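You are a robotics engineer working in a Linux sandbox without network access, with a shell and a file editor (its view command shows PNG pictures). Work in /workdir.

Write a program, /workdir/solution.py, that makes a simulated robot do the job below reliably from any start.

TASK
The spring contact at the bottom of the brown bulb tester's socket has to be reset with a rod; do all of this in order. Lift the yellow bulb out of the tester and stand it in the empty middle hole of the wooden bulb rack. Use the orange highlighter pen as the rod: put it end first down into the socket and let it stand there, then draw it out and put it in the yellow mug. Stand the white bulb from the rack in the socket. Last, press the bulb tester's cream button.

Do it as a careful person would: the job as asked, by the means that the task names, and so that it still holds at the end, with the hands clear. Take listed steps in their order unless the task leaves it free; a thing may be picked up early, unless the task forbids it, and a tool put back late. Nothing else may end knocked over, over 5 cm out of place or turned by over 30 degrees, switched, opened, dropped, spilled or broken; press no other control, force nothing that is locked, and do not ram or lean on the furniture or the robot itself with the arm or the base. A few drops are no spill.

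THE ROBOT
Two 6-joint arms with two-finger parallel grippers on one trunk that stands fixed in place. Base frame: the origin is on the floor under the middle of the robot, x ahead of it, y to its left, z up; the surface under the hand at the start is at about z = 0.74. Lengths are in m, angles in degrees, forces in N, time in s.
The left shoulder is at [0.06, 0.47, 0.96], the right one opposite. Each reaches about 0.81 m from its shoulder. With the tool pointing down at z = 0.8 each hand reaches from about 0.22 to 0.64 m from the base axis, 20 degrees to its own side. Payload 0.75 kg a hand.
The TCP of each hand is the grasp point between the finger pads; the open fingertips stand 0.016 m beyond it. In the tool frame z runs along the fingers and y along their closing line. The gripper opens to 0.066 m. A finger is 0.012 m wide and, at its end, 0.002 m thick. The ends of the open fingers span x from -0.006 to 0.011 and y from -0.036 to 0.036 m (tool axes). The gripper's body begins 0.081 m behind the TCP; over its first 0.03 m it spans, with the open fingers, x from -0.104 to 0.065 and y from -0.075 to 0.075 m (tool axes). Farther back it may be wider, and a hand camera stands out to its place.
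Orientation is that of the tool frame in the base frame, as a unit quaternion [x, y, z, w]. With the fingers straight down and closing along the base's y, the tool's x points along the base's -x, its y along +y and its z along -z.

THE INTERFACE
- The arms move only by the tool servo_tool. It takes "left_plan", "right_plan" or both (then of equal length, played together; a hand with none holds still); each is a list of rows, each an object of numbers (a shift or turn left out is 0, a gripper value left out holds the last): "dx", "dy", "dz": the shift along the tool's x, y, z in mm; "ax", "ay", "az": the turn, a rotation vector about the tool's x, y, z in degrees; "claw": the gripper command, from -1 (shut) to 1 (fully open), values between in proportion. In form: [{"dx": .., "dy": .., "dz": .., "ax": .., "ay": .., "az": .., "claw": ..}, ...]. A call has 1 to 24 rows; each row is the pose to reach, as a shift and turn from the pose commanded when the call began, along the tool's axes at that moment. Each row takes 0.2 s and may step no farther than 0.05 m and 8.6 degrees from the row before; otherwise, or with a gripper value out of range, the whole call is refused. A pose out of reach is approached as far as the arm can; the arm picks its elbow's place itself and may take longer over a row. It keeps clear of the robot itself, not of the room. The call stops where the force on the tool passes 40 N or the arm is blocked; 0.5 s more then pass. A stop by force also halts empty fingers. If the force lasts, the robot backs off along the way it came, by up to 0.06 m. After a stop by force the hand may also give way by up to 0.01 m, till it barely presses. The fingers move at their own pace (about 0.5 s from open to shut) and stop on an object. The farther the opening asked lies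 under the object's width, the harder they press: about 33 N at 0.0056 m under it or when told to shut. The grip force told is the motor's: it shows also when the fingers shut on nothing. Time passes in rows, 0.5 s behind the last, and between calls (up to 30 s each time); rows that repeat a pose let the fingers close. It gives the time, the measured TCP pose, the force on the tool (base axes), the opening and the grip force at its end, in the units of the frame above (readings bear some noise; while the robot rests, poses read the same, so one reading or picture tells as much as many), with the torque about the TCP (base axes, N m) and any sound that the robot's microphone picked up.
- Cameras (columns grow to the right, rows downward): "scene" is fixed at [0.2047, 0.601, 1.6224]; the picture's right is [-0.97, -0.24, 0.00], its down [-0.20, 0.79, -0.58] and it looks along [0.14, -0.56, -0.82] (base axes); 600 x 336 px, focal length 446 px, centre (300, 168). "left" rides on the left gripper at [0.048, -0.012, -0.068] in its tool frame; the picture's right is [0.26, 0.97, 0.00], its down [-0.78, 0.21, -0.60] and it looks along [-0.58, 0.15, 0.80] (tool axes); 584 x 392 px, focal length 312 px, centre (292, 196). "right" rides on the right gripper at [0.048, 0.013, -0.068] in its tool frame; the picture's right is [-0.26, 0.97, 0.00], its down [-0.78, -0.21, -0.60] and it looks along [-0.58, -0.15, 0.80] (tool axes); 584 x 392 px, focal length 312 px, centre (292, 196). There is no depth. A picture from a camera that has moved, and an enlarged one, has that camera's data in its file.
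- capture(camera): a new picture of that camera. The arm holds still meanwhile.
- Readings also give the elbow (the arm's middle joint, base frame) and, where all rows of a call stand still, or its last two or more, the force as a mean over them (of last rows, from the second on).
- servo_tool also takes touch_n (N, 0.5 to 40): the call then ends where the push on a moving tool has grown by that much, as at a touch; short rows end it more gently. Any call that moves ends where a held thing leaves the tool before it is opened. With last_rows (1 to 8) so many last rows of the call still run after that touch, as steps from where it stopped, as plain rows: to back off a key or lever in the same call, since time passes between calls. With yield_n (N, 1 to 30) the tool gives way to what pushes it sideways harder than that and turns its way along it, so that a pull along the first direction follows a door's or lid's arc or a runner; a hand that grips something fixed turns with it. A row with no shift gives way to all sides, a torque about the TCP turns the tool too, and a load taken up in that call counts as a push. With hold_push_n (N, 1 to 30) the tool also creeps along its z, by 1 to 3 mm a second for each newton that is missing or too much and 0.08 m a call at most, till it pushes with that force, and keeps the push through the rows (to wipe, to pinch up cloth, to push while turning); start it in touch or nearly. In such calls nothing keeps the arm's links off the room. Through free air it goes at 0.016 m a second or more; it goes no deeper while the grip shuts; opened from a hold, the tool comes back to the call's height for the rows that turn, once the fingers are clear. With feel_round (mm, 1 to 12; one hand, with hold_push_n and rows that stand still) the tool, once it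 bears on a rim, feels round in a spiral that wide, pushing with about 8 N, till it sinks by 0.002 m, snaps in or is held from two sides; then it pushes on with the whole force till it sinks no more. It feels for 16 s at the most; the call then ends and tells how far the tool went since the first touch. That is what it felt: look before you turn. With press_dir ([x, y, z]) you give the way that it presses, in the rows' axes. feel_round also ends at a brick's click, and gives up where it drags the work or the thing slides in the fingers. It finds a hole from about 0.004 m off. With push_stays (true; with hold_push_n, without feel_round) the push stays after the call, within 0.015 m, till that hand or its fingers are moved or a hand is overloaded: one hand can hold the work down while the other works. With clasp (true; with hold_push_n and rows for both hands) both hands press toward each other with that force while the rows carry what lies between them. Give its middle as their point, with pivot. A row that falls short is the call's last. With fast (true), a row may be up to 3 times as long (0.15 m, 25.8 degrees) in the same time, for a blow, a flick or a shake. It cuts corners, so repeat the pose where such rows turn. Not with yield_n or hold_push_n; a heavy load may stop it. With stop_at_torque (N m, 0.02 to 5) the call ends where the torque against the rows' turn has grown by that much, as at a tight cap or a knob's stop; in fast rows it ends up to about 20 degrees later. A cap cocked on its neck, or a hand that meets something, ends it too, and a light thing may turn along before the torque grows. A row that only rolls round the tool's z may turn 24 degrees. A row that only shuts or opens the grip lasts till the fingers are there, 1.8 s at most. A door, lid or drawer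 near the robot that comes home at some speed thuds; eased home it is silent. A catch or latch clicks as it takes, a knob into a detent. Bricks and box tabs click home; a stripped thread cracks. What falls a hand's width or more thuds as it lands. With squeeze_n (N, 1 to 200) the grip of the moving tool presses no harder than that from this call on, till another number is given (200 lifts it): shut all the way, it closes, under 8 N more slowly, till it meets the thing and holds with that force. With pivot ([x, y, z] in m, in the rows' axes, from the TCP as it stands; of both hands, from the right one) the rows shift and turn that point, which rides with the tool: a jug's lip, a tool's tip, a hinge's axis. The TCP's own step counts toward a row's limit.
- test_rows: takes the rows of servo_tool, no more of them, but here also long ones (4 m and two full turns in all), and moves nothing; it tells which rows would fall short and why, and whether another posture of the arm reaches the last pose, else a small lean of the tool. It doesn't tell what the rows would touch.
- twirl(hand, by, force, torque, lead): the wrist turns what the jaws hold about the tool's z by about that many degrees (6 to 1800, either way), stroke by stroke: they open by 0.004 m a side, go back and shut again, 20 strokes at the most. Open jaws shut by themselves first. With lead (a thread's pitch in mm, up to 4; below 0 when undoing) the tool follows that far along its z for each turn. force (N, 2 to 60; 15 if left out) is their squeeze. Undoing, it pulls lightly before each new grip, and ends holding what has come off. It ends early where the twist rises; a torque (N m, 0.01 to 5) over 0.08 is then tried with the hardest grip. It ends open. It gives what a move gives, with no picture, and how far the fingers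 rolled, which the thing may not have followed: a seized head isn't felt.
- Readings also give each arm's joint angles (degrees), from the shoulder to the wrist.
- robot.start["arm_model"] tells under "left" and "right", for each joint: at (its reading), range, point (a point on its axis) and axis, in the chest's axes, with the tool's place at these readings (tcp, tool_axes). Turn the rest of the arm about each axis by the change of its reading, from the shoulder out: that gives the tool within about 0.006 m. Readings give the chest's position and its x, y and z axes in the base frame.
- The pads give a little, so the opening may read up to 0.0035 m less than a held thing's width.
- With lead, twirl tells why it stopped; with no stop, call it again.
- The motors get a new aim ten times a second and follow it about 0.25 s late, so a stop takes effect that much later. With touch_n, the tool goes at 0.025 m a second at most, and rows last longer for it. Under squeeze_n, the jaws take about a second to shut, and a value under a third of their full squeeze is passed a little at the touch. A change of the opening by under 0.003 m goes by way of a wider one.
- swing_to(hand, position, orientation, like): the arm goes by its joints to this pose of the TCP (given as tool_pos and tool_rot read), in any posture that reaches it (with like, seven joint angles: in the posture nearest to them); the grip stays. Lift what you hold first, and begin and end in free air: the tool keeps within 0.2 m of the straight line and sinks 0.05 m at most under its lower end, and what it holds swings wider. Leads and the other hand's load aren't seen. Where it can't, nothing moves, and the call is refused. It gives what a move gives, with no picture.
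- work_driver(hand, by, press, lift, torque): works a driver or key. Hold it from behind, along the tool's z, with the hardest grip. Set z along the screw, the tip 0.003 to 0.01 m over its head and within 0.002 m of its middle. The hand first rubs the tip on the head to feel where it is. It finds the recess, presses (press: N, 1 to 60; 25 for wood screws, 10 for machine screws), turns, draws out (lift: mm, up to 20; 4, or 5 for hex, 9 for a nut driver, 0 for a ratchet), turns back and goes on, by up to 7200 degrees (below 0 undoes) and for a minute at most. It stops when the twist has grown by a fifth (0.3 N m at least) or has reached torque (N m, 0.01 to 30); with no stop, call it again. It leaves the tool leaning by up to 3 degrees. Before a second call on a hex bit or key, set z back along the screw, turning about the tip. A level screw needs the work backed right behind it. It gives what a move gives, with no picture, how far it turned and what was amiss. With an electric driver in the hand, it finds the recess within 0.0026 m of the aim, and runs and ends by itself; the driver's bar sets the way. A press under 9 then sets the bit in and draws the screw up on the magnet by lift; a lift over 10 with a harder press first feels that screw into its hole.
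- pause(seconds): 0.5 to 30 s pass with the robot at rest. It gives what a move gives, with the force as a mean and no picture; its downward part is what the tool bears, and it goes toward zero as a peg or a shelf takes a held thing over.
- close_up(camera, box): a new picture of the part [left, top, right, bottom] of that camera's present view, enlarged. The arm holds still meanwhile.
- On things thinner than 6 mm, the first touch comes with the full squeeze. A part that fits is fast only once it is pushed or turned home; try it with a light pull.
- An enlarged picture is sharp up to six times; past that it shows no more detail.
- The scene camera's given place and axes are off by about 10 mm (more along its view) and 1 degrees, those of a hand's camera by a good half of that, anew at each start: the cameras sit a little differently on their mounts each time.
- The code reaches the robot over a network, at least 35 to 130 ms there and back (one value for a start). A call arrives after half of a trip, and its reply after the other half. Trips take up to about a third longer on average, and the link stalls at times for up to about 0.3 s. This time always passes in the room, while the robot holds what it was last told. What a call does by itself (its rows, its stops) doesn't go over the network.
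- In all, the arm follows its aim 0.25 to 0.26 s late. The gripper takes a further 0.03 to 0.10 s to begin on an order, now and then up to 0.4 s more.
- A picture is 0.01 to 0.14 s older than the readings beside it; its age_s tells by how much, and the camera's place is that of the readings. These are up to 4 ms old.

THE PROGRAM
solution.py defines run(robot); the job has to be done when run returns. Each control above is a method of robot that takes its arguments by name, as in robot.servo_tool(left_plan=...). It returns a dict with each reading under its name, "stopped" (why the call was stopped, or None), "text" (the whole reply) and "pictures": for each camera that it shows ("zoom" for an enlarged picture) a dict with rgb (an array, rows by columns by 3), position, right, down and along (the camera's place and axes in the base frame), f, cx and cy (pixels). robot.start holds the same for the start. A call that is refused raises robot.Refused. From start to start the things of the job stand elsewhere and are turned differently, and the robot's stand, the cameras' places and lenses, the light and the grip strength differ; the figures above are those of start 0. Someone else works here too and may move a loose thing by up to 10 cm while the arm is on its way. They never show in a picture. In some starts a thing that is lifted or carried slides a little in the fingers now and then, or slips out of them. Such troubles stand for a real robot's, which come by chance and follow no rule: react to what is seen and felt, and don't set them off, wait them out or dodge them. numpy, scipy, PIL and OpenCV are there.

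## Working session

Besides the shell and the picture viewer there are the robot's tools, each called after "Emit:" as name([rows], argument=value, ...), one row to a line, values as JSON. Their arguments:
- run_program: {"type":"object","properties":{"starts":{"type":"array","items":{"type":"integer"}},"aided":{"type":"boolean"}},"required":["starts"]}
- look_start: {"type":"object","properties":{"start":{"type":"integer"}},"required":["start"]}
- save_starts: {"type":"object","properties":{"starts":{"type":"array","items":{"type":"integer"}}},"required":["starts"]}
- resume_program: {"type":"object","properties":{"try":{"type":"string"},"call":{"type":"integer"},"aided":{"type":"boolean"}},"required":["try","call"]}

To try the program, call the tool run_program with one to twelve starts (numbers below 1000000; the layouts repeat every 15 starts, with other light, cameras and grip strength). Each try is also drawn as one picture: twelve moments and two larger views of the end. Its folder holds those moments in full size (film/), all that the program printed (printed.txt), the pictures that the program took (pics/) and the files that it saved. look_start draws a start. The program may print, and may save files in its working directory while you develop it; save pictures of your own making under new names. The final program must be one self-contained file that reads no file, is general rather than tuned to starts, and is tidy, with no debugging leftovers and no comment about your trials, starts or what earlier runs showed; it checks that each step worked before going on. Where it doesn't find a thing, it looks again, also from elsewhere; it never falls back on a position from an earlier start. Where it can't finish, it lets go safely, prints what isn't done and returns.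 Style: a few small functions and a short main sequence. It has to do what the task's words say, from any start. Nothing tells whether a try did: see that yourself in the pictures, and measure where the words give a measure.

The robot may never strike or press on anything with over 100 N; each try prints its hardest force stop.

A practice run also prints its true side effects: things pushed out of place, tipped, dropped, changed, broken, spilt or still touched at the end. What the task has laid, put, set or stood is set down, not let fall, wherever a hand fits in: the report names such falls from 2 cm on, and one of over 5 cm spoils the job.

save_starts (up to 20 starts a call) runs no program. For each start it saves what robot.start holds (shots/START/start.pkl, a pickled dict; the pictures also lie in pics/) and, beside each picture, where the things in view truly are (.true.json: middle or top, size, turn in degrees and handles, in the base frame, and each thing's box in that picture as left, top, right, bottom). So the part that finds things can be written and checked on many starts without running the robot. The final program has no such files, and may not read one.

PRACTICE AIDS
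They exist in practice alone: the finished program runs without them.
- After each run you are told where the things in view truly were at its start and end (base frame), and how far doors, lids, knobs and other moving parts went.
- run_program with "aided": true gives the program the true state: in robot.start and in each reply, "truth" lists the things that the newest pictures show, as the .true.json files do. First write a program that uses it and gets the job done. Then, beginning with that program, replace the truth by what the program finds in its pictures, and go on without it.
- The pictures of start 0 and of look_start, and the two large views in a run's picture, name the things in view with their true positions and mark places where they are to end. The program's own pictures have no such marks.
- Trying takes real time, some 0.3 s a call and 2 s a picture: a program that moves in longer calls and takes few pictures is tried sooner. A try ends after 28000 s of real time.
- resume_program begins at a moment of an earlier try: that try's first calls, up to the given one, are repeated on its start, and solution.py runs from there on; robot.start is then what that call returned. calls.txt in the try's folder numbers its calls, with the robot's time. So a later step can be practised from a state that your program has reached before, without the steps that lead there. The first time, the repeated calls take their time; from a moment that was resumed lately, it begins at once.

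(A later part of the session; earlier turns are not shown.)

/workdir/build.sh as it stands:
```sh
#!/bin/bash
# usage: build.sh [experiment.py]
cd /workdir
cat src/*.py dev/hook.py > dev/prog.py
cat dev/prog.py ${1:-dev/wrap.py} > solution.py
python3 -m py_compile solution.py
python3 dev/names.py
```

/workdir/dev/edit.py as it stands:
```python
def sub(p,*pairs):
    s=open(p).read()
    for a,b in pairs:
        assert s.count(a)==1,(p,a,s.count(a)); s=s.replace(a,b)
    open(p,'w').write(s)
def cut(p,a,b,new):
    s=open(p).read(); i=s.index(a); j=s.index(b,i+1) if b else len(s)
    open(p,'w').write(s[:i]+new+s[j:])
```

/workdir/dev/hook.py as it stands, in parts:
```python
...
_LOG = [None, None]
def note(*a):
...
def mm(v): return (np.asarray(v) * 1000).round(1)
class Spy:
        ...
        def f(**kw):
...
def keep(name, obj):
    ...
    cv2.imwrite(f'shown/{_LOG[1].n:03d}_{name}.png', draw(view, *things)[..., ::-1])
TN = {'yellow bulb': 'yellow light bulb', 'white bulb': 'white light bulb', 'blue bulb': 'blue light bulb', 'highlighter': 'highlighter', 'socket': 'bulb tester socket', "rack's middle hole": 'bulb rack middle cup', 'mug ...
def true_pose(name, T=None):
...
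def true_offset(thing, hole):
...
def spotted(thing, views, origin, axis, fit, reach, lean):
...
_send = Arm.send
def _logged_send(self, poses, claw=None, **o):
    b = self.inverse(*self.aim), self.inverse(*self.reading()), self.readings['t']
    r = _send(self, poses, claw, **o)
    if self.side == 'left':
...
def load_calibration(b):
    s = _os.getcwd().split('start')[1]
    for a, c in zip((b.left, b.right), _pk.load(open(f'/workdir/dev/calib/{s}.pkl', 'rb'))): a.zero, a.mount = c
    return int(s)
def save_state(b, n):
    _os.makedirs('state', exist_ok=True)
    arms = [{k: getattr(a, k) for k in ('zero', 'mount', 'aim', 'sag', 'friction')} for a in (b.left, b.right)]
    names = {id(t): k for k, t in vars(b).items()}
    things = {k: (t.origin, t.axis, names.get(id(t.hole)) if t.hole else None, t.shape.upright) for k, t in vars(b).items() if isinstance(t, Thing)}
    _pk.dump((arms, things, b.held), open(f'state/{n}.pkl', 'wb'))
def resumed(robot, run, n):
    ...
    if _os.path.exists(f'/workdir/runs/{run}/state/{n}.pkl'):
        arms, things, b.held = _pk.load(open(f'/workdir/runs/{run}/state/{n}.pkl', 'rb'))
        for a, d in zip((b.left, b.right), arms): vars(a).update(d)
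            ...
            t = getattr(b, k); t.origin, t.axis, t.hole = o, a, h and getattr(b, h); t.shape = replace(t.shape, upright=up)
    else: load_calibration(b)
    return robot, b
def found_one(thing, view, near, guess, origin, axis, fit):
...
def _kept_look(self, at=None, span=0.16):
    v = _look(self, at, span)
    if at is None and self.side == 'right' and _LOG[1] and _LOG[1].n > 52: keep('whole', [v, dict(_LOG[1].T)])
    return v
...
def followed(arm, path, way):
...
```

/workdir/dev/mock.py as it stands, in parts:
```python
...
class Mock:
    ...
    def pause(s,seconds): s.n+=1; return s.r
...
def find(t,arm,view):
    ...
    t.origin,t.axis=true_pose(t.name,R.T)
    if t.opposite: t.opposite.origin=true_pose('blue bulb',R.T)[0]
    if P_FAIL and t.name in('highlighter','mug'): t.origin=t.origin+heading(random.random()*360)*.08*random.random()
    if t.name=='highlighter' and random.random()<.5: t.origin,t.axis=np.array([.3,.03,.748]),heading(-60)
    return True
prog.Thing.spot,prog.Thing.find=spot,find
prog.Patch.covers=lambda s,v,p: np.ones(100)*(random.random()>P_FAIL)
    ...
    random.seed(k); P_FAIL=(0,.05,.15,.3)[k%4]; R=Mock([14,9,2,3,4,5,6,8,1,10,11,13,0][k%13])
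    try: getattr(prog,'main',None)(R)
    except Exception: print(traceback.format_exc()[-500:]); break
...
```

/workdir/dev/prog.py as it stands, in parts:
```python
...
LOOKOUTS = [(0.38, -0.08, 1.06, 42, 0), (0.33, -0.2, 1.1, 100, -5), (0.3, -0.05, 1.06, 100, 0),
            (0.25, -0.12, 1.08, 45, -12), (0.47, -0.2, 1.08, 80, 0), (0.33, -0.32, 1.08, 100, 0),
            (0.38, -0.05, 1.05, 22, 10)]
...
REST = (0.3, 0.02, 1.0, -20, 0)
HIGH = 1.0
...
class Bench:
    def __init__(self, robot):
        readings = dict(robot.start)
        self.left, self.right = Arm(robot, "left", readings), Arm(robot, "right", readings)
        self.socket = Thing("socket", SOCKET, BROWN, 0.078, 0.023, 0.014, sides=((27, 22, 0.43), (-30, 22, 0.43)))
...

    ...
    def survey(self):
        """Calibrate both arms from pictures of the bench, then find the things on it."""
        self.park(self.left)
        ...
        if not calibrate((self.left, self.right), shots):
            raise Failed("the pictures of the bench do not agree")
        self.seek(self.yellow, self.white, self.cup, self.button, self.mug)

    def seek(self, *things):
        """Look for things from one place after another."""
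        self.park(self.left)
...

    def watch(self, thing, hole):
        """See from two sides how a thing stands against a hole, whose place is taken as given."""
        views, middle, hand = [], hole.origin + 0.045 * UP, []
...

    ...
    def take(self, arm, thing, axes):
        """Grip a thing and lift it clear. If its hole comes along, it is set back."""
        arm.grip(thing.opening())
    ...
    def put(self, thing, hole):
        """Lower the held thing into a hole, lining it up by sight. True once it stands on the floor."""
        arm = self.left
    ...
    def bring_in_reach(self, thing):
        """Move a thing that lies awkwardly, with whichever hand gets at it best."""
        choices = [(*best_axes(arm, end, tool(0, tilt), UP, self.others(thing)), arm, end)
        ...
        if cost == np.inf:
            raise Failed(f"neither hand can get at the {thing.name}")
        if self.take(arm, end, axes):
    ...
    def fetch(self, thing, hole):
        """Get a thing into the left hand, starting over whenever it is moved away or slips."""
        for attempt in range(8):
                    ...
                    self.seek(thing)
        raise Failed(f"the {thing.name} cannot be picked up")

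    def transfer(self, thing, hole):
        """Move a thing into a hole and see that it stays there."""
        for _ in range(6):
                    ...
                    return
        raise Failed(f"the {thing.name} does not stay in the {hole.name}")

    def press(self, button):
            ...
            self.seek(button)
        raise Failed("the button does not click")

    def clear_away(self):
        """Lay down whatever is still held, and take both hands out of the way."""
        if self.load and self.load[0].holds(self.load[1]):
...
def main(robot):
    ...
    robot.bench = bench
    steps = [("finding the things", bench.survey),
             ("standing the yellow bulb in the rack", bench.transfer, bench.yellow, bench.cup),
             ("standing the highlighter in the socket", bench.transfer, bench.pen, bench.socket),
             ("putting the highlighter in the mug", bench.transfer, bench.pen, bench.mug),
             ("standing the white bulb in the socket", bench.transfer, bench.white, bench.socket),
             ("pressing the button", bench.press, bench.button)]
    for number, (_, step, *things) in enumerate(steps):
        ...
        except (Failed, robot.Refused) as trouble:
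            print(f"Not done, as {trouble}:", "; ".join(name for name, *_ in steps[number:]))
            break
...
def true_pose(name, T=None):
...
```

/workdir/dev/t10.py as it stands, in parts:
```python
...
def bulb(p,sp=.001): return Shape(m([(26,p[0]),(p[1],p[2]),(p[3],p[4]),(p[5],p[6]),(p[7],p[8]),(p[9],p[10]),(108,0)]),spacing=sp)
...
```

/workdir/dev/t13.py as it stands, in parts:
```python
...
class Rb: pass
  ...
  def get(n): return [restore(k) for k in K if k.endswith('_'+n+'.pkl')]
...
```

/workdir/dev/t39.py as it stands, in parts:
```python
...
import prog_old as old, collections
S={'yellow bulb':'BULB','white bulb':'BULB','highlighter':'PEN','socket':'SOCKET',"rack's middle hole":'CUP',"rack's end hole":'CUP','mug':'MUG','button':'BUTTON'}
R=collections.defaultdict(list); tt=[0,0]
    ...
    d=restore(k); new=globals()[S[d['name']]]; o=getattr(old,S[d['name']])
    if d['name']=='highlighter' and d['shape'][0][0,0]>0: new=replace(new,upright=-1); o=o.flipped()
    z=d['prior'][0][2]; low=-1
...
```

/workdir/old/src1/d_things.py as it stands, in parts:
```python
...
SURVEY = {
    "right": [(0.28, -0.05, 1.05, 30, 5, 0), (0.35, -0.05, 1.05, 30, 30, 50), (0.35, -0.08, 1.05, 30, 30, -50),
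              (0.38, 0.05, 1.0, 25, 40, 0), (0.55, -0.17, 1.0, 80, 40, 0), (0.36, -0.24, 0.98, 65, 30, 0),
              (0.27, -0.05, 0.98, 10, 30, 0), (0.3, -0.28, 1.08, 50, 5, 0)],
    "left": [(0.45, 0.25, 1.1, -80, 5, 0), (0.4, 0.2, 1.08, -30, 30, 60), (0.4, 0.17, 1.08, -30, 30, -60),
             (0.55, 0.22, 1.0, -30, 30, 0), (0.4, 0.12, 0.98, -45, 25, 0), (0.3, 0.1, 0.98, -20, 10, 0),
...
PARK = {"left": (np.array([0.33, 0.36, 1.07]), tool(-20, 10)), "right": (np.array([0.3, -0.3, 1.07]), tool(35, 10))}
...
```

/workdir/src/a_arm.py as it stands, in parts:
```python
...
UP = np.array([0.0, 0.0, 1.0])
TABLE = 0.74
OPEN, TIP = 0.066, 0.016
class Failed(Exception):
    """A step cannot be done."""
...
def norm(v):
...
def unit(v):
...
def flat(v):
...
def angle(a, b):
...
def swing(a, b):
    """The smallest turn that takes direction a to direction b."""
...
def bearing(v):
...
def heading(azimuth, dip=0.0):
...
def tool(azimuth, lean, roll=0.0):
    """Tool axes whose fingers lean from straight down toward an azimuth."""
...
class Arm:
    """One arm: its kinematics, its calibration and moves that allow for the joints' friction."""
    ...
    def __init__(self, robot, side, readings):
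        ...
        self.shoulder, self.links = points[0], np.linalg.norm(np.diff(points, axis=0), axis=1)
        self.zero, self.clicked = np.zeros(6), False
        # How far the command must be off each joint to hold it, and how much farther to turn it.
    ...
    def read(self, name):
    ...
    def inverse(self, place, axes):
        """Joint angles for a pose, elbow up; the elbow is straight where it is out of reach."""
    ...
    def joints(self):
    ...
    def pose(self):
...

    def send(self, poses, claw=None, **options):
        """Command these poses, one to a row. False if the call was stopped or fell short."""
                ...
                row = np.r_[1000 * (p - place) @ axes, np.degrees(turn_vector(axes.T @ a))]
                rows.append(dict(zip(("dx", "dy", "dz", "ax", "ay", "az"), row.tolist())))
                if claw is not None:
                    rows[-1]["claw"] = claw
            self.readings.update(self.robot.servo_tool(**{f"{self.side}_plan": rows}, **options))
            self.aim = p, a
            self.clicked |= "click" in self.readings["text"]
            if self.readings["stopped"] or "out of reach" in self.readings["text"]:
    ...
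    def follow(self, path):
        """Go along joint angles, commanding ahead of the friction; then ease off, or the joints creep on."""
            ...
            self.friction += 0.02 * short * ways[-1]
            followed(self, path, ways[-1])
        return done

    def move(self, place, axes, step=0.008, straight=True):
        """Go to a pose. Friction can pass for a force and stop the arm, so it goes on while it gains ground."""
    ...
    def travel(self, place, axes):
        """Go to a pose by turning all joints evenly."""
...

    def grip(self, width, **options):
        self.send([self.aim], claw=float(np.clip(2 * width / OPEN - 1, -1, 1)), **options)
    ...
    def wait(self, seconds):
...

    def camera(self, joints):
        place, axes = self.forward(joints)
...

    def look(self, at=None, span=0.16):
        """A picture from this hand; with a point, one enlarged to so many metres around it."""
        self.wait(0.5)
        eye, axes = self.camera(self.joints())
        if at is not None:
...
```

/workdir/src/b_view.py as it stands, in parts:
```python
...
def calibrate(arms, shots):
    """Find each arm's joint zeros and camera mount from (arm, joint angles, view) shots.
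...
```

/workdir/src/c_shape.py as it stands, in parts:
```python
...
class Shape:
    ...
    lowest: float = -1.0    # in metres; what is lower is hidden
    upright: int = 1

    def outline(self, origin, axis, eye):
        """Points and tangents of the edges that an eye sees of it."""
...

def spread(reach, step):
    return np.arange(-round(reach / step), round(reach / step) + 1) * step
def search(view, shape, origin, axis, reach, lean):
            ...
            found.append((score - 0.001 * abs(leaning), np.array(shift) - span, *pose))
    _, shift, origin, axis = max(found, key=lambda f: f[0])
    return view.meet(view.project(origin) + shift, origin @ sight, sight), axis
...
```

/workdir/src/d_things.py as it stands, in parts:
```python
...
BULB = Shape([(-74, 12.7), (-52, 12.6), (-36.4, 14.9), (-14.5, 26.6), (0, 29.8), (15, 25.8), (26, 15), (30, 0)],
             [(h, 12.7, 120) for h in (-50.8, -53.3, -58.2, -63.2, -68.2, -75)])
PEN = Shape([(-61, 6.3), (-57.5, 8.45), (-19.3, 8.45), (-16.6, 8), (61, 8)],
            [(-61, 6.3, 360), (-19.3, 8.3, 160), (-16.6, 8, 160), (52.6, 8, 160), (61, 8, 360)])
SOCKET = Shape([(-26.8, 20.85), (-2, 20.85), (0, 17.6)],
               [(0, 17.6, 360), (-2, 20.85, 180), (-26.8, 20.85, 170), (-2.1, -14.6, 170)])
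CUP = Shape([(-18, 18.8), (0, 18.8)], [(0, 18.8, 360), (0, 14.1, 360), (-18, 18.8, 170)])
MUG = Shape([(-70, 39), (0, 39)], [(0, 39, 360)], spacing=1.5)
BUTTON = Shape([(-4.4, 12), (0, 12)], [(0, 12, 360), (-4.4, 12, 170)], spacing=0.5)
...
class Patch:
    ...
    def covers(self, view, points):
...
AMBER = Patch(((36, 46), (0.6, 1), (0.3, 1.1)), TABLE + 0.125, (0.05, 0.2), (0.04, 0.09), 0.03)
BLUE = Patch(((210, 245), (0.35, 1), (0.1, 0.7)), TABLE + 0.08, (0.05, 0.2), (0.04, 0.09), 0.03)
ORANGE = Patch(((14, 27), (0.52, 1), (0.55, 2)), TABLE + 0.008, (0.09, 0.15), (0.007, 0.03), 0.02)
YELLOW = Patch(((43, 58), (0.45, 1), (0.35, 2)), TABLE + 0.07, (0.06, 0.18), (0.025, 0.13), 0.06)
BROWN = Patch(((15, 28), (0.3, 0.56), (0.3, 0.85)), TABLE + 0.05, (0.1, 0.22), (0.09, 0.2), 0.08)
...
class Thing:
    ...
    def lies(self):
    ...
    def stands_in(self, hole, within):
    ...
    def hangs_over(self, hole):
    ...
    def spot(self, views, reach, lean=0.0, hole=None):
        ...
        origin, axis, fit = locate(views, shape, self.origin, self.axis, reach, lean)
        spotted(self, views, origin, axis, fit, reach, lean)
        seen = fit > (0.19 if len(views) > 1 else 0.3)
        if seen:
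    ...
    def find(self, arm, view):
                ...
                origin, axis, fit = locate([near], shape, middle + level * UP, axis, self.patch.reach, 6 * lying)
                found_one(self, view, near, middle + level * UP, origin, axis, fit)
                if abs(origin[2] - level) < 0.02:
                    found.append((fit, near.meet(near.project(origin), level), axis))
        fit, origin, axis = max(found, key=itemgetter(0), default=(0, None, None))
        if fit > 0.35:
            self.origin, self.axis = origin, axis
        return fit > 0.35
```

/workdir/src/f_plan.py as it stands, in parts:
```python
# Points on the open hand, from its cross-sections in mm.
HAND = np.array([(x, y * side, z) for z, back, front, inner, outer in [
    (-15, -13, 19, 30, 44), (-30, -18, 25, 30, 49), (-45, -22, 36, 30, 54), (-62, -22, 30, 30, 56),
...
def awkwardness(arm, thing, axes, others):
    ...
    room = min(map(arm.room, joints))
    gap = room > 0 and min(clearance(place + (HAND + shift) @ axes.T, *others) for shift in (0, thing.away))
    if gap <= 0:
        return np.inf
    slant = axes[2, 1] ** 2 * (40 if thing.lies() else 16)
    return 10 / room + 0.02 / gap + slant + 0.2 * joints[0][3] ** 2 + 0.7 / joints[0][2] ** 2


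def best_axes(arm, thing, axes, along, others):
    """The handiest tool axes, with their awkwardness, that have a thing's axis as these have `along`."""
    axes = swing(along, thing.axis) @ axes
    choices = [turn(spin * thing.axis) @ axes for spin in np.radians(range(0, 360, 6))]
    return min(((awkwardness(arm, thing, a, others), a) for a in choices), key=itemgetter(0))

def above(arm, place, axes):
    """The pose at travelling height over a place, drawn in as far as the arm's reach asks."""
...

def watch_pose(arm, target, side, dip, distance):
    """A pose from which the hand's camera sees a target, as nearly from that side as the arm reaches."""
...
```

View /workdir/runs/023_start120/film.png

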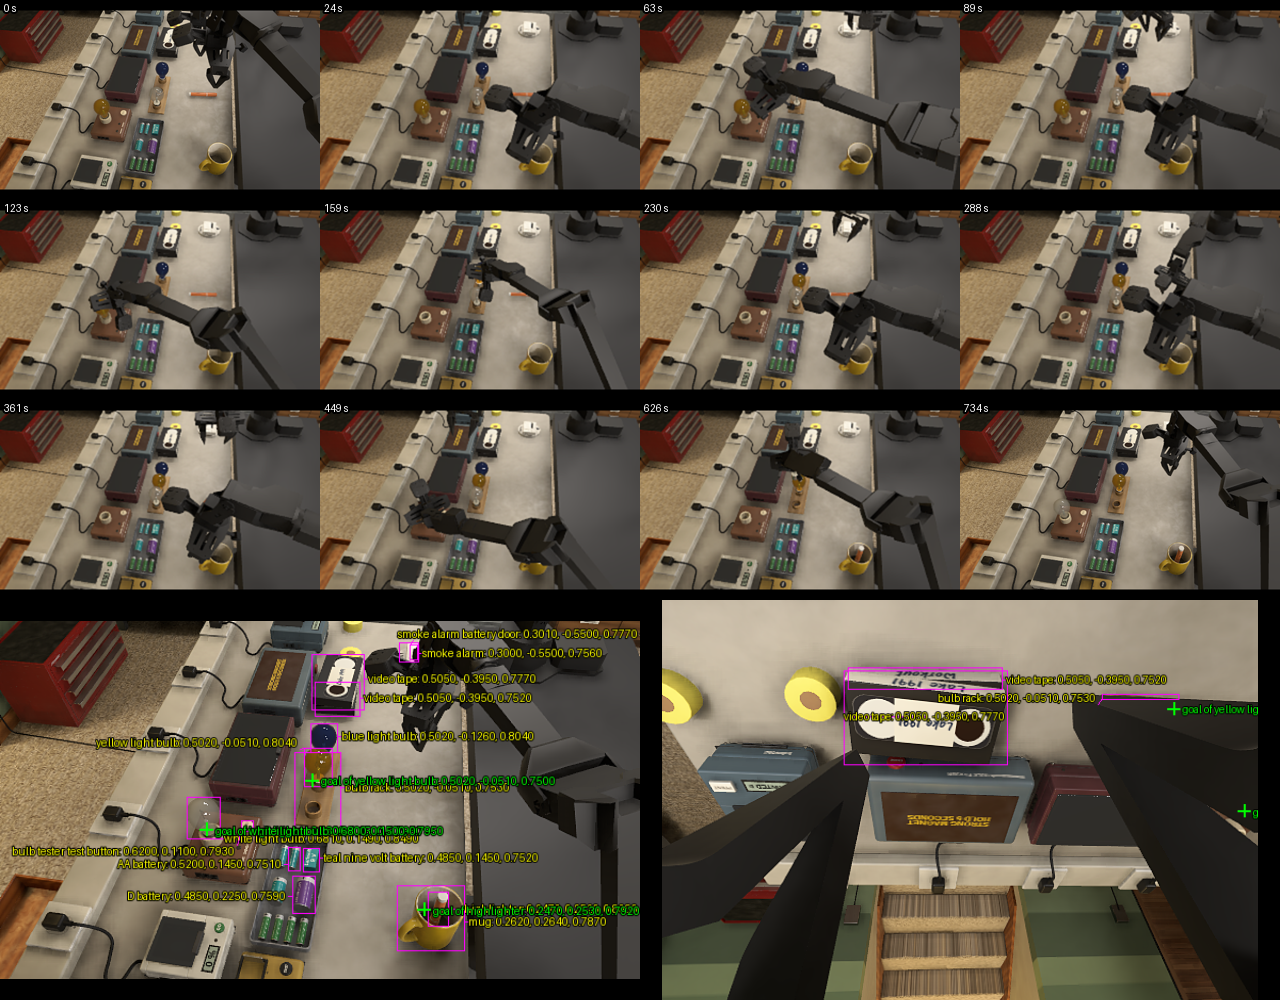

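```bash
cd /workdir && cp -r src old/src_0705 && cp dev/hook.py old/hook_0705.py && cat > src/g_job.py <<'E'
# ---------------------------------------------------------------- the work

class Bench:
    """The two arms, the things before them, and the ways to handle these."""

    def __init__(self, robot):
        readings = dict(robot.start)
        self.left, self.right = Arm(robot, "left", readings), Arm(robot, "right", readings)
        self.socket = Thing("socket", SOCKET, BROWN, 0.078, 0.023, 0.014, sides=((27, 22, 0.43), (-30, 22, 0.43)))
        self.cup = Thing("rack's middle hole", CUP, WOOD, 0.026, 0.016, 0.014, sides=((6, 26, 0.36), (-44, 24, 0.36)))
        self.mug = Thing("mug", MUG, YELLOW, 0.095, 0.085, 0.039, sides=((40, 28, 0.4), (-3, 28, 0.4)))
        self.button = Thing("button", BUTTON, BROWN, 0.056, 0.003, 0.011)
        self.pen = Thing("highlighter", PEN, ORANGE, 0.008, 0.061, 0.0085, hold=0.042, away=(0.07, 0, -0.08))
        self.blue = Thing("blue bulb", replace(BULB, lowest=-0.036), BLUE, 0.088, 0.078, 0.03)
        self.yellow = Thing("yellow bulb", BULB, AMBER, 0.133, 0.078, 0.03, home=self.socket)
        self.white = Thing("white bulb", BULB, WOOD, 0.088, 0.078, 0.03, opposite=self.blue,
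                           home=replace(self.cup, name="rack's end hole"))

    # ---- seeing

    def survey(self):
        """Calibrate both arms from pictures of the bench, then find the things on it."""
        self.left.park()
        shots = []
        for arm in (self.right, self.left):
            for row in SURVEY[arm.side]:
                arm.travel(*pose_of(row))
                view = arm.look()
                shots.append((arm, arm.joints(), view))
        if not calibrate((self.left, self.right), shots):
            raise Failed("the pictures of the bench do not agree")
        self.seek(self.yellow, self.white, self.cup, self.button, self.mug)

    def seek(self, *things):
        """Look for things from one place after another."""
        self.left.park()
        for row in LOOKOUTS:
            self.right.travel(*pose_of(row))
            view = self.right.look()
            things = [thing for thing in things if not thing.find(self.right, view)]
            if not things:
                return
        raise Failed(f"the {things[0].name} is not to be seen")

    def watch(self, thing, hole):
        """See from two sides how a thing stands against a hole, whose place is taken as given."""
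        views, hand, middle = [], [], hole.origin + 0.045 * UP
        for side in hole.sides:
            self.right.travel(*watch_pose(self.right, middle, *side))
            views.append(self.right.look(middle, 0.17))
            hand.append(self.left.pose()[0])
            seen = replace(hole)
            if not seen.spot(views[-1:], 0.025):
                return False
            views[-1].eye += hole.origin - seen.origin
        views[0].eye += (hand[1] - hand[0]) * self.left.holds()
        hole.sides = hole.sides[::-1]
        return thing.spot(views, 0.025, 15, hole) or thing.spot(views, 0.045, 66, hole)

    def rests_in(self, thing, hole):
        """Note whether a thing that has been let go is in a hole. True if it is on the floor of it."""
        thing.origin, thing.axis = thing.seated(hole).origin, UP
        if hole is self.mug:
            self.right.travel(*watch_pose(self.right, hole.origin, 0, 40, 0.4))
            mouth = hole.origin + np.mgrid[-0.027:0.027:30j, -0.027:0.027:30j, 0:1].squeeze().T
            seen = thing.patch.covers(self.right.look(), mouth).mean() > 0.02
        else:
            seen = self.watch(thing, hole)
        thing.hole = hole if seen and thing.stands_in(hole, hole.depth) else None
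        return seen and thing.stands_in(hole, 0.005)

    # ---- planning

    def others(self, thing):
        """What the hand has to keep clear of when it is at a thing."""
        return [bulb for bulb in (self.yellow, self.white, self.blue) if bulb.name != thing.name], self.mug

    def choose_grip(self, thing, hole):
        """The awkwardness and the tool axes of the best way to take a thing and set it into a hole."""
        tilts = range(54, 91, 6) if thing.lies() else range(32, 57, 4)
        others, choices = self.others(thing), []
        for tilt, roll in product(tilts, [0] if thing is self.pen else range(0, 360, 15)):
            there, _ = best_axes(self.left, thing.seated(hole), tool(0, tilt, roll), others)
            for end in thing.ends():
                here, axes = best_axes(self.left, end, tool(0, tilt, roll), others)
                choices.append((here + there, axes, end.shape, end.axis))
        cost, axes, thing.shape, thing.axis = min(choices, key=itemgetter(0))
        return cost, axes

    def choose_place(self, arm, thing):
        """Foot and tool axes for laying the held thing clear of the mug, where the left hand can take it well."""
        others, choices = self.others(thing), []
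        for x, y, azimuth in product((0.25, 0.3), (-0.04, 0, 0.04), range(0, 360, 30)):
            laid = replace(thing, origin=np.array([x, y, TABLE + thing.radius]), axis=heading(azimuth))
            laying, axes = best_axes(arm, laid, arm.upright(), others)
            taking = min(awkwardness(self.left, end, tool(bearing(end.axis), 0), others)
                         for end in replace(laid, hold=self.pen.hold).ends())
            crowding = (0.16 / norm(flat(laid.origin - self.mug.origin))) ** 8
            choices.append((laying + min(taking, 100) + crowding, laid.foot(), axes))
        return min(choices, key=itemgetter(0))[1:]

    # ---- handling

    def go_over(self, arm, place, axes):
        """Bring one hand over a place, with the other out of its way."""
        (self.right if arm is self.left else self.left).park()
        arm.rise()
        arm.travel(*arm.above(place, axes))

    def approach(self, arm, thing, axes):
        """Bring the open hand before a thing, guided by its own camera. False if the thing is gone."""
        arm.grip(thing.opening())
        self.go_over(arm, thing.handle(axes) + axes @ thing.away, axes)
        for part in (1, 0.5):
            arm.move(thing.handle(axes) + part * axes @ thing.away, axes, step=0.012)
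            if not thing.spot([arm.look()], 0.025 * part, 6, thing.hole):
                return False
        return True

    def take(self, arm, thing, axes):
        """Grip a thing and lift it clear. If its hole comes along, it is set back."""
        if not self.approach(arm, thing, axes):
            return False
        arm.grasp(thing, axes)
        foot, hole = thing.foot(), thing.hole
        arm.carry(foot + ((hole.depth + 0.014) * thing.axis if hole else 0.04 * UP), axes)
        if hole and arm.holds() and not (self.watch(thing, hole) and thing.hangs_over(hole)):
            arm.carry(foot, axes)
            return False
        return arm.holds()

    def put(self, thing, hole):
        """Lower the held thing into a hole, lining it up by sight. True once it stands on the floor."""
        arm = self.left
        cost, axes = best_axes(arm, thing.seated(hole), arm.upright(), self.others(thing))
        if cost == np.inf:
            raise Failed(f"the hand cannot get at the {hole.name}")
        self.go_over(arm, hole.origin, axes)
        arm.carry(hole.origin + 0.028 * UP, axes, step=0.012)
        for attempt in range(10):
            hidden = thing.origin[2] < hole.origin[2]
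            if not (arm.holds() and (hidden or self.watch(thing, hole))):
                return False
            if thing.stands_in(hole, 0.003 + 0.0003 * attempt):
                return True
            arm.note_load(thing)
            if angle(thing.axis, UP) > 15:
                return False
            axes = swing(axes @ arm.load_axis, UP) @ axes
            arm.lower(hole, axes)
        return False

    def lay_down(self, arm):
        foot, axes = self.choose_place(arm, arm.load)
        self.go_over(arm, foot, axes)
        arm.carry(foot, axes, step=0.008)

    def bring_in_reach(self, thing):
        """Move a thing that lies awkwardly, with whichever hand gets at it best."""
        choices = [(*best_axes(arm, end, tool(0, tilt), self.others(thing)), arm, end)
                   for arm in (self.left, self.right) for tilt in range(50, 131, 10)
                   for end in thing.ends() + replace(thing, hold=0).ends()]
        cost, axes, arm, end = min(choices, key=itemgetter(0))
        if cost == np.inf:
            raise Failed(f"neither hand can get at the {thing.name}")
        if self.take(arm, end, axes):
            self.lay_down(arm)
        arm.let_go(end)

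    def fetch(self, thing, hole):
        """Get a thing into the left hand, starting over whenever it is moved away or slips."""
        for attempt in range(8):
            if not thing.hole:
                self.seek(thing)
            if thing.lies() and hole is self.mug:  # the mug needs a grip from above, so stand it up first
                self.transfer(thing, self.socket)
            cost, axes = self.choose_grip(thing, hole)
            if thing.lies() and cost > 7.5 + attempt:
                self.bring_in_reach(thing)
            elif cost == np.inf:
                break
            elif self.take(self.left, thing, axes):
                return
            else:
                self.left.let_go(thing)
                if thing.hole:
                    self.rests_in(thing, thing.hole)
        raise Failed(f"the {thing.name} cannot be picked up")

    def transfer(self, thing, hole):
        """Move a thing into a hole and see that it stays there."""
        for _ in range(6):
            if self.left.holds():
                self.seek(hole)
            else:
                self.fetch(thing, hole)
            if self.put(thing, hole) or not self.left.holds():
                self.left.let_go(thing)
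                if self.rests_in(thing, hole):
                    return
        raise Failed(f"the {thing.name} does not stay in the {hole.name}")

    def press(self, button):
        """Push a button, harder each time, till it clicks."""
        for degrees in (2.5, 3.5, 5):
            _, axes = best_axes(self.left, button, tool(0, 40), self.others(button))
            clicked = self.approach(self.left, button, axes) and self.left.push(button.origin, axes, degrees)
            self.left.let_go(button)
            if clicked:
                return
            self.seek(button)
        raise Failed("the button does not click")

    def clear_away(self):
        """Lay down whatever is still held, and take both hands out of the way."""
        for arm in (self.right, self.left):
            if arm.holds():
                self.lay_down(arm)
                arm.let_go(arm.load)
        self.go_over(self.left, *pose_of(REST))


def run(robot):
    bench = Bench(robot)
    steps = [("finding the things", bench.survey),
             ("standing the yellow bulb in the rack", bench.transfer, bench.yellow, bench.cup),
             ("standing the highlighter in the socket", bench.transfer, bench.pen, bench.socket),
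             ("putting the highlighter in the mug", bench.transfer, bench.pen, bench.mug),
             ("standing the white bulb in the socket", bench.transfer, bench.white, bench.socket),
             ("pressing the button", bench.press, bench.button)]
    for number, (_, step, *things) in enumerate(steps):
        try:
            step(*things)
        except (Failed, robot.Refused) as trouble:
            print(f"Not done, as {trouble}:", "; ".join(name for name, *_ in steps[number:]))
            break
    with suppress(robot.Refused):
        bench.clear_away()
E
sed -i 's/Arm(robot, "left", readings), Arm(robot, "right", readings)/Hand(robot, "left", readings), Hand(robot, "right", readings)/' src/g_job.py
cat > src/f_zhand.py <<'E'
# ---------------------------------------------------------------- hands

class Hand(Arm):
    """An arm that grips and carries things. It knows where its load sits, in tool axes."""

    load = load_origin = load_axis = None

    def above(self, place, axes):
        """The pose at travelling height over a place, drawn in as far as the arm's reach asks."""
        place = flat(place) + HIGH * UP
        while self.inverse(place, axes)[2] < np.radians(35):
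            place = place + 0.005 * unit(flat(self.shoulder - place))
        return place, axes

    def rise(self):
        if self.pose()[0][2] < HIGH - 0.02:
            self.move(*self.above(*self.pose()), step=0.02)

    def park(self):
        self.rise()
        self.travel(*pose_of(PARK[self.side]))

    def grip(self, width):
        self.send([self.aim], claw=float(np.clip(2 * width / OPEN - 1, -1, 1)))

    def holds(self):
        return bool(self.load and self.read("grasp_force") > 2 and 0.8 < self.read("grip_width") / self.load.radius < 2.5)

    def note_load(self, thing):
        place, axes = self.pose()
        self.load, self.load_origin, self.load_axis = thing, (thing.origin - place) @ axes, thing.axis @ axes

    def upright(self):
        """Tool axes with which the load stands upright."""
        return swing(self.load_axis, UP)

    def grasp(self, thing, axes):
        for _ in range(3):
            self.move(thing.handle(axes), axes)
            if norm(self.pose()[0] - thing.handle(axes)) < 0.0025:
                break
        if thing.lies():  # narrowed fingers get farther down
            self.grip(2 * thing.radius + 0.003)
            self.move(thing.origin + thing.hold * thing.axis - axes @ [0.003, 0, 0.005], axes)
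        self.grip(0)
        self.note_load(thing)

    def carry(self, foot, axes, step=0.004, tries=1):
        """Bring the load's foot to a place."""
        for _ in range(tries):
            if not self.holds() or norm((self.load.foot() - foot) * [1, 1, 0.2]) < 0.0009:
                break
            self.move(foot - axes @ (self.load_origin - self.load.depth * self.load_axis), axes, step)
            place, now = self.pose()
            self.load.origin, self.load.axis = place + now @ self.load_origin, now @ self.load_axis

    def lower(self, hole, axes):
        """Bring the load to just over a hole; from there into its mouth; and if it goes in, to the floor."""
        height = self.load.foot()[2] - hole.origin[2]
        if height > -0.004:
            self.carry(hole.origin + 0.004 * UP, axes, tries=4)
        if -0.004 < height < 0.014:
            self.carry(hole.origin - 0.009 * UP, axes, step=0.001)
        if self.load.foot()[2] < hole.origin[2] - 0.004:
            self.carry(hole.foot() - 0.003 * UP, axes, step=0.002)

    def let_go(self, thing):
        """Open, back away from a thing and park."""
        self.grip(thing.opening())
        place, axes = self.pose()
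        self.move(place - 0.07 * axes[:, 2], axes)
        self.park()
        self.grip(OPEN)
        self.load = None

    def push(self, point, axes, degrees):
        """Push down on a point with shut fingers by sending the soft joints past it. True if it clicks."""
        touch, clicks = point - axes @ [0.009, 0, TIP], self.clicks
        self.grip(0)
        self.move(touch + 0.012 * UP, axes)
        self.move(touch, axes, step=0.003)
        path = self.joints() + np.linspace(0, degrees * np.radians([0, 1, 0.4, 0, 0.3, 0]), 10)
        self.follow(path)
        self.follow(path[::-1])
        self.move(touch + 0.012 * UP, axes)
        return self.clicks > clicks


E
cat > /tmp/ed.py <<'E'
import sys,re; sys.path.insert(0,'/workdir/dev')
from edit import *
cut('src/a_arm.py','    def grip(','    def camera(','')
sub('src/a_arm.py',("            followed(self, path, ways[-1])\n",""),
("self.zero, self.clicked = np.zeros(6), False","self.zero, self.clicks = np.zeros(6), 0"),
('self.clicked |= "click" in self.readings["text"]','self.clicks += self.readings["text"].count("click")'),
("        self.wait(0.5)\n","        self.readings.update(self.robot.pause(seconds=0.5))\n"),
("def send(self, poses, claw=None, **options):","def send(self, poses, **claw):"),
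('''row.tolist())))
                if claw is not None:
                    rows[-1]["claw"] = claw
''','''row.tolist()), **claw))
'''),(": rows}, **options))",": rows}))"),
("def look(self, at=None, span=0.16):","def look(self, at=None, span=None):"))
s=open('src/b_view.py').read(); s=re.sub(r"    note\('calib.*\n","",s); open('src/b_view.py','w').write(s)
cut('src/c_shape.py','    def outline(','def spread(','''    def marks(self, out, up):
        """Half of the outline for an eye so far out and up, as close pairs of (height, radius, angle)."""
        (height, radius), (rise, widen) = np.transpose(self.side[1:]), np.diff(self.side, axis=0).T
        horizon = np.arccos(np.clip((radius + widen / rise * (up - height)) / (out + 1e-9), -1, 1))
        corners = np.c_[np.repeat(self.side, 2, axis=0)[1:-1], np.repeat(horizon, 2)]
        lines = [(a, b - a) for a, b in zip(corners, corners[1:]) if 0 < a[2] + b[2] < 2 * np.pi]
        lines += [((h, r, 0), (0, 0, np.radians(arc) / 2)) for h, r, arc in self.rims]
        for start, change in np.array(lines):
            count = round(norm(change * [1, 1, start[1]]) / self.spacing)
            yield start + change * (np.arange(count)[:, None, None] + [[0.5], [0.51]]) / count

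    def outline(self, origin, axis, eye):
        """Points and tangents of the edges that an eye sees of it."""
        beside = unit(np.cross(axis, eye - origin))
        frame = np.array([np.cross(beside, axis), beside, axis * self.upright])
        out, _, up = 1000 * frame @ (eye - origin)
        height, radius, around = np.vstack(list(self.marks(out, up))).T
        half = np.array([radius * np.cos(around), radius * np.sin(around), height]).T / 1000
        half = half[half[:, 0, 2] * self.upright > self.lowest]
        points = origin + np.vstack([half, half * [1, -1, 1]]) @ frame
        return points[:, 0], unit(points[:, 1] - points[:, 0])


''')
sub('src/c_shape.py',("key=lambda f: f[0]","key=itemgetter(0)"),("    upright: int = 1\n","    upright: int = 1        # -1 turns it end for end\n"))
sub('src/d_things.py',("        spotted(self, views, origin, axis, fit, reach, lean)\n",""),
("                found_one(self, view, near, middle + level * UP, origin, axis, fit)\n",""),
('''                if abs(origin[2] - level) < 0.02:
''','''                if fit > 0.33 and abs(origin[2] - level) < 0.02:
'''),
('''        fit, origin, axis = max(found, key=itemgetter(0), default=(0, None, None))
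        if fit > 0.35:
            self.origin, self.axis = origin, axis
        return fit > 0.35
''','''        if found:
            _, self.origin, self.axis = max(found, key=itemgetter(0))
            self.hole = self.home
            if self.hole:
                self.hole.origin = self.foot() + self.hole.depth * UP
        return bool(found)
'''))
cut('src/f_plan.py','def above(','def watch_pose(','')
sub('src/f_plan.py',('''def best_axes(arm, thing, axes, along, others):
    """The handiest tool axes, with their awkwardness, that have a thing's axis as these have `along`."""
    axes = swing(along, thing.axis) @ axes
''','''def best_axes(arm, thing, upright, others):
    """The awkwardness and the tool axes of the handiest way to grip a thing as these axes grip it upright."""
    axes = swing(UP, thing.axis) @ upright
'''))
# ---- dev wrappers
sub('dev/hook.py',("def _logged_send(self, poses, claw=None, **o):","def _logged_send(self, poses, **o):\n    claw = o.get('claw')"),("_send(self, poses, claw, **o)","_send(self, poses, **o)"),
("(arms, things, b.held), open","(arms, things, names.get(id(b.left.load))), open"),("arms, things, b.held = ","arms, things, load = "),
("('zero', 'mount', 'aim', 'sag', 'friction')","('zero', 'mount', 'aim', 'sag', 'friction', 'load_origin', 'load_axis')"),
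("    else: load_calibration(b)","        b.left.load = load and getattr(b, load)\n    else: load_calibration(b)"),
("keep('whole', [v, dict(_LOG[1].T)])","_LOG[1].n < 60 and keep('whole', [v, dict(_LOG[1].T)])"))
open('dev/hook.py','a').write('''
import sys as _sys
def _after(owner, name, f):
    g = owner[name] if isinstance(owner, dict) else getattr(owner, name)
    def w(*a, **k):
        r = g(*a, **k); f(r, _sys._getframe(1), *a, **k); return r
    owner.__setitem__(name, w) if isinstance(owner, dict) else setattr(owner, name, w)
def _located(r, fr, views, shape, origin, axis=UP, reach=.015, lean=0):
    L = fr.f_locals
    if fr.f_code.co_name == 'spot': spotted(L['self'], views, *r, reach, lean)
    if fr.f_code.co_name == 'find': found_one(L['self'], L['view'], views[0], origin, *r)
def _fitted(r, fr, res, *a):
    if fr.f_code.co_name == 'calibrate':
        e = res(r); note('calibration', fr.f_locals['pairs'].shape[1], (np.abs(e) < 1).sum(), np.abs(e[-8:] * 3).max(), np.mean(np.abs(e) < 1))
def _took(r, fr, b, arm, t, axes):
    if fr.f_code.co_name == 'bring_in_reach': note('RELAY', arm.side, fr.f_locals['cost'], t.hold, axes[2], r)
_after(globals(), 'locate', _located); _after(globals(), 'robust_fit', _fitted); _after(Bench, 'take', _took)
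_after(Bench, '__init__', lambda r, fr, b, robot: setattr(robot, 'bench', b))
_after(Bench, 'watch', lambda r, fr, b, t, h: note('watch', mm(t.foot() - h.origin), angle(t.axis, UP), r, true_offset(t, h), mm(b.left.read('grip_width'))))
_after(Bench, 'rests_in', lambda r, fr, b, t, h: note('RESTS', t.name, h.name, bool(t.hole), r))
_after(Bench, 'choose_grip', lambda r, fr, b, t, h: note('GRIP', t.name, r[0], angle(-r[1][:, 2], t.axis), r[1][2, 1], np.degrees(b.left.inverse(t.handle(r[1]), r[1])).round()))
_after(Bench, 'choose_place', lambda r, fr, b, a, t: note('LAY', 0., r[0], r[1][2]))
_after(Hand, 'grasp', lambda r, fr, a, t, axes: note('take', mm((t.origin + t.hold * t.axis - a.pose()[0]) @ axes), mm(a.read('grip_width')), a.read('grasp_force')))
_after(Hand, 'carry', lambda r, fr, a, foot, *_, **k: note('  carry', mm(a.load.foot() - foot)))
_after(Hand, 'push', lambda r, fr, a, p, axes, d: note('press', d, r))
''')
open('dev/wrap.py','w').write('''main = run
def run(robot):
    _pk.dump(dict(robot.start), open('start.pkl', 'wb'))
    try: main(Spy(robot))
    except Exception as e:
        note(__import__('traceback').format_exc()); print('CRASH', repr(e))
''')
sub('dev/mock.py',("getattr(prog,'main',None)(R)","prog.run(R)"),("    return True\nprog.Thing.spot","    t.hole=t.home\n    if t.hole: t.hole.origin=t.foot()+t.hole.depth*UP\n    return True\nprog.Thing.spot"))
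E
python3 /tmp/ed.py && ./build.sh && cd dev && python3 mock.py 12 && sed -i "s/d\['shape'\]\[0\]\[0,0\]>0/d['shape']<0/" t39.py && python3 t39.py 7 023 | cut -c1-130
```

```text
0 0 324
1 0.05 510
2 0.15 488
Not done, as the highlighter cannot be picked up: putting the highlighter in the mug; standing the white bulb in the socket; pressing the button
3 0.3 967
4 0 296
5 0.05 540
6 0.15 633
Not done, as the highlighter is not to be seen: standing the highlighter in the socket; putting the highlighter in the mug; standing the white bulb in the socket; pressing the button
7 0.3 300
8 0 296
9 0.05 373
Not done, as the white bulb does not stay in the socket: standing the white bulb in the socket; pressing the button
10 0.15 749
Not done, as the rack's middle hole is not to be seen: finding the things; standing the yellow bulb in the rack; standing the highlighter in the socket; putting the highlighter in the mug; standing the white bulb in the socket; pressing the button
11 0.3 76
023_start113/kept/082_011_spot_yellow.pkl 0.45 0.57 [14.   3.2 -8.4]
('yellow bulb', 1) 2 [0.45 0.45 0.46 0.48] [0.52 0.53 0.55 0.57] [ 0.21  1.85  8.43 15.01]
('yellow bulb', 2) 6 [0.42 0.43 0.47 0.54] [0.37 0.41 0.47 0.53] [0.05 0.06 0.27 1.22]
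("rack's middle hole", 1) 8 [0.46 0.47 0.53 0.61] [0.46 0.47 0.54 0.61] [0.01 0.01 0.06 0.28]
('highlighter', 2) 9 [0.49 0.5  0.54 0.59] [0.49 0.49 0.54 0.59] [0.01 0.01 0.01 0.03]
('socket', 1) 21 [0.66 0.67 0.72 0.8 ] [0.65 0.66 0.73 0.81] [0.01 0.03 0.13 1.66]
('white bulb', 1) 3 [0.54 0.54 0.55 0.56] [0.53 0.54 0.55 0.56] [0.04 0.04 0.05 0.09]
('white bulb', 2) 6 [0.38 0.39 0.46 0.54] [0.35 0.36 0.45 0.53] [0.03 0.04 0.05 0.16]
('mug', 1) 3 [0.49 0.5  0.55 0.6 ] [0.49 0.51 0.56 0.61] [0.02 0.04 0.11 0.16]
("rack's end hole", 1) 1 [0.55 0.55 0.55 0.55] [0.55 0.55 0.55 0.55] [0.03 0.03 0.03 0.03]
('highlighter', 1) 2 [0.68 0.69 0.72 0.74] [0.69 0.69 0.72 0.75] [0.01 0.02 0.03 0.05]
('button', 1) 1 [0.82 0.82 0.82 0.82] [0.82 0.82 0.82 0.82] [0.03 0.03 0.03 0.03]
[4.478817701339722, 4.89821195602417]
```

```bash
cd /workdir && for d in runs/02[03]*; do grep -h PUT $d/log.txt | awk '{printf "%.1f ", $3}'; echo -n '| '; done; cat > /tmp/ed.py <<'E'
import sys,re; sys.path.insert(0,'/workdir/dev')
from edit import *
sub('src/f_plan.py',('''    gap = room > 0 and min(clearance(place + (HAND + shift) @ axes.T, *others) for shift in (0, thing.away))
''','''    gap = room > 0 and SPARE + min(clearance(place + (HAND + shift) @ axes.T, *others) for shift in (0, thing.away))
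'''),("0.02 / gap","(0.025 / gap) ** 2"),
("# Points on the open hand, from its cross-sections in mm.\n","# Points on the open hand, from its cross-sections in mm; these boxes are wider than it by up to SPARE.\nSPARE = 0.008\n"))
sub('src/g_job.py',('''            raise Failed(f"the hand cannot get at the {hole.name}")
''','''            self.lay_down(arm)
            return False
'''),
('''        arm.carry(foot, axes, step=0.008)
''','''        arm.carry(foot, axes, step=0.008)
        arm.grip(arm.load.opening())
'''))
E
python3 /tmp/ed.py && ./build.sh && cd dev && python3 mock.py 3 && cat > t14.py <<'E'
from t13 import *
import os; os.chdir('/workdir'); sys.path.insert(0,'/workdir')
from truthlist import truth
for d in ((0,0),(0,.05),(0,.1),(0,-.05),(0,-.1),(.03,0),(-.05,0)):
    s=0; r=Rb(); r.start=pickle.load(open(f'/workdir/shots/{s}/start.pkl','rb')); b=Bench(r); T=truth(0)
    for t in (b.yellow, b.white, b.blue, b.pen, b.socket, b.cup, b.mug, b.button): t.origin, t.axis = true_pose(t.name,T); t.origin=t.origin+np.r_[d,0]*(t not in(b.pen,b.mug))
    print(d); b.choose_grip(b.yellow,b.cup)
    b.yellow.origin=b.cup.foot()+.078*UP
    b.choose_grip(b.white,b.socket); b.choose_grip(b.pen,b.socket)
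E
python3 t14.py | sed 's/  */ /g'
```

```text
7.6 2.8 | 7.1 2.6 2.6 2.0 | 6.6 3.1 | 6.5 3.0 2.3 2.1 | 6.8 2.3 2.0 2.0 | | 7.1 2.0 2.0 2.1 | 5.6 2.3 2.0 1.9 | 7.7 2.6 2.1 2.1 | 7.0 2.5 2.0 2.0 | 7.3 2.5 1.9 2.0 | 6.9 2.0 2.2 2.1 | 0 0 325
1 0.05 511
Not done, as the highlighter cannot be picked up: putting the highlighter in the mug; standing the white bulb in the socket; pressing the button
2 0.15 587
(0, 0)
 GRIP yellow bulb 10.4583 40.0 -0.3214 [ -28. 66. 36. 4. 38. -156.]
 GRIP white bulb 3.4384 48.0 0.0 [-37. 58. 64. -62. 34. 88.]
 GRIP highlighter 8.5151 90.0 -0.2079 [-59. 71. 39. -6. 59. -63.]
(0, 0.05)
 GRIP yellow bulb 6.9994 32.0 -0.1372 [ -22. 65. 35. -5. 48. -155.]
 GRIP white bulb 2.8814 44.0 0.0 [-33. 54. 71. -58. 35. 89.]
 GRIP highlighter 8.2502 90.0 -0.2079 [-59. 71. 39. -6. 59. -63.]
(0, 0.1)
 GRIP yellow bulb 5.646 32.0 -0.1372 [ -18. 60. 44. -9. 44. -148.]
 GRIP white bulb 2.5468 40.0 0.0 [-28. 51. 74. -52. 43. 92.]
 GRIP highlighter 7.938 90.0 -0.2079 [-59. 71. 39. -6. 59. -63.]
(0, -0.05)
 GRIP yellow bulb 17.0886 48.0 -0.3716 [ -31. 69. 34. 1. 29. -152.]
 GRIP white bulb 4.423 56.0 0.0 [-41. 62. 62. -82. 25. -81.]
 GRIP highlighter 9.0436 90.0 -0.2079 [-59. 71. 39. -6. 59. -63.]
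(0, -0.1)
 GRIP yellow bulb inf 32.0 0.0 [-39. 83. 0. 20. 72. -41.]
 GRIP white bulb 10.1899 56.0 0.0 [ -45. 69. 48. -66. 24. -100.]
 GRIP highlighter 10.45 90.0 -0.2079 [-59. 71. 39. -6. 59. -63.]
(0.03, 0)
 GRIP yellow bulb 15.958 44.0 -0.3473 [ -27. 73. 25. 3. 38. -154.]
 GRIP white bulb 4.4407 56.0 0.0 [-35. 61. 63. -80. 30. 102.]
 GRIP highlighter 8.5471 90.0 -0.2079 [-59. 71. 39. -6. 59. -63.]
(-0.05, 0)
 GRIP yellow bulb 6.0394 32.0 -0.1372 [ -27. 60. 46. -12. 44. -144.]
 GRIP white bulb 2.5891 40.0 0.0 [-41. 54. 69. -49. 36. 79.]
 GRIP highlighter inf 54.0 0.1045 [ -79. 122. 0. 142. 108. -110.]
```

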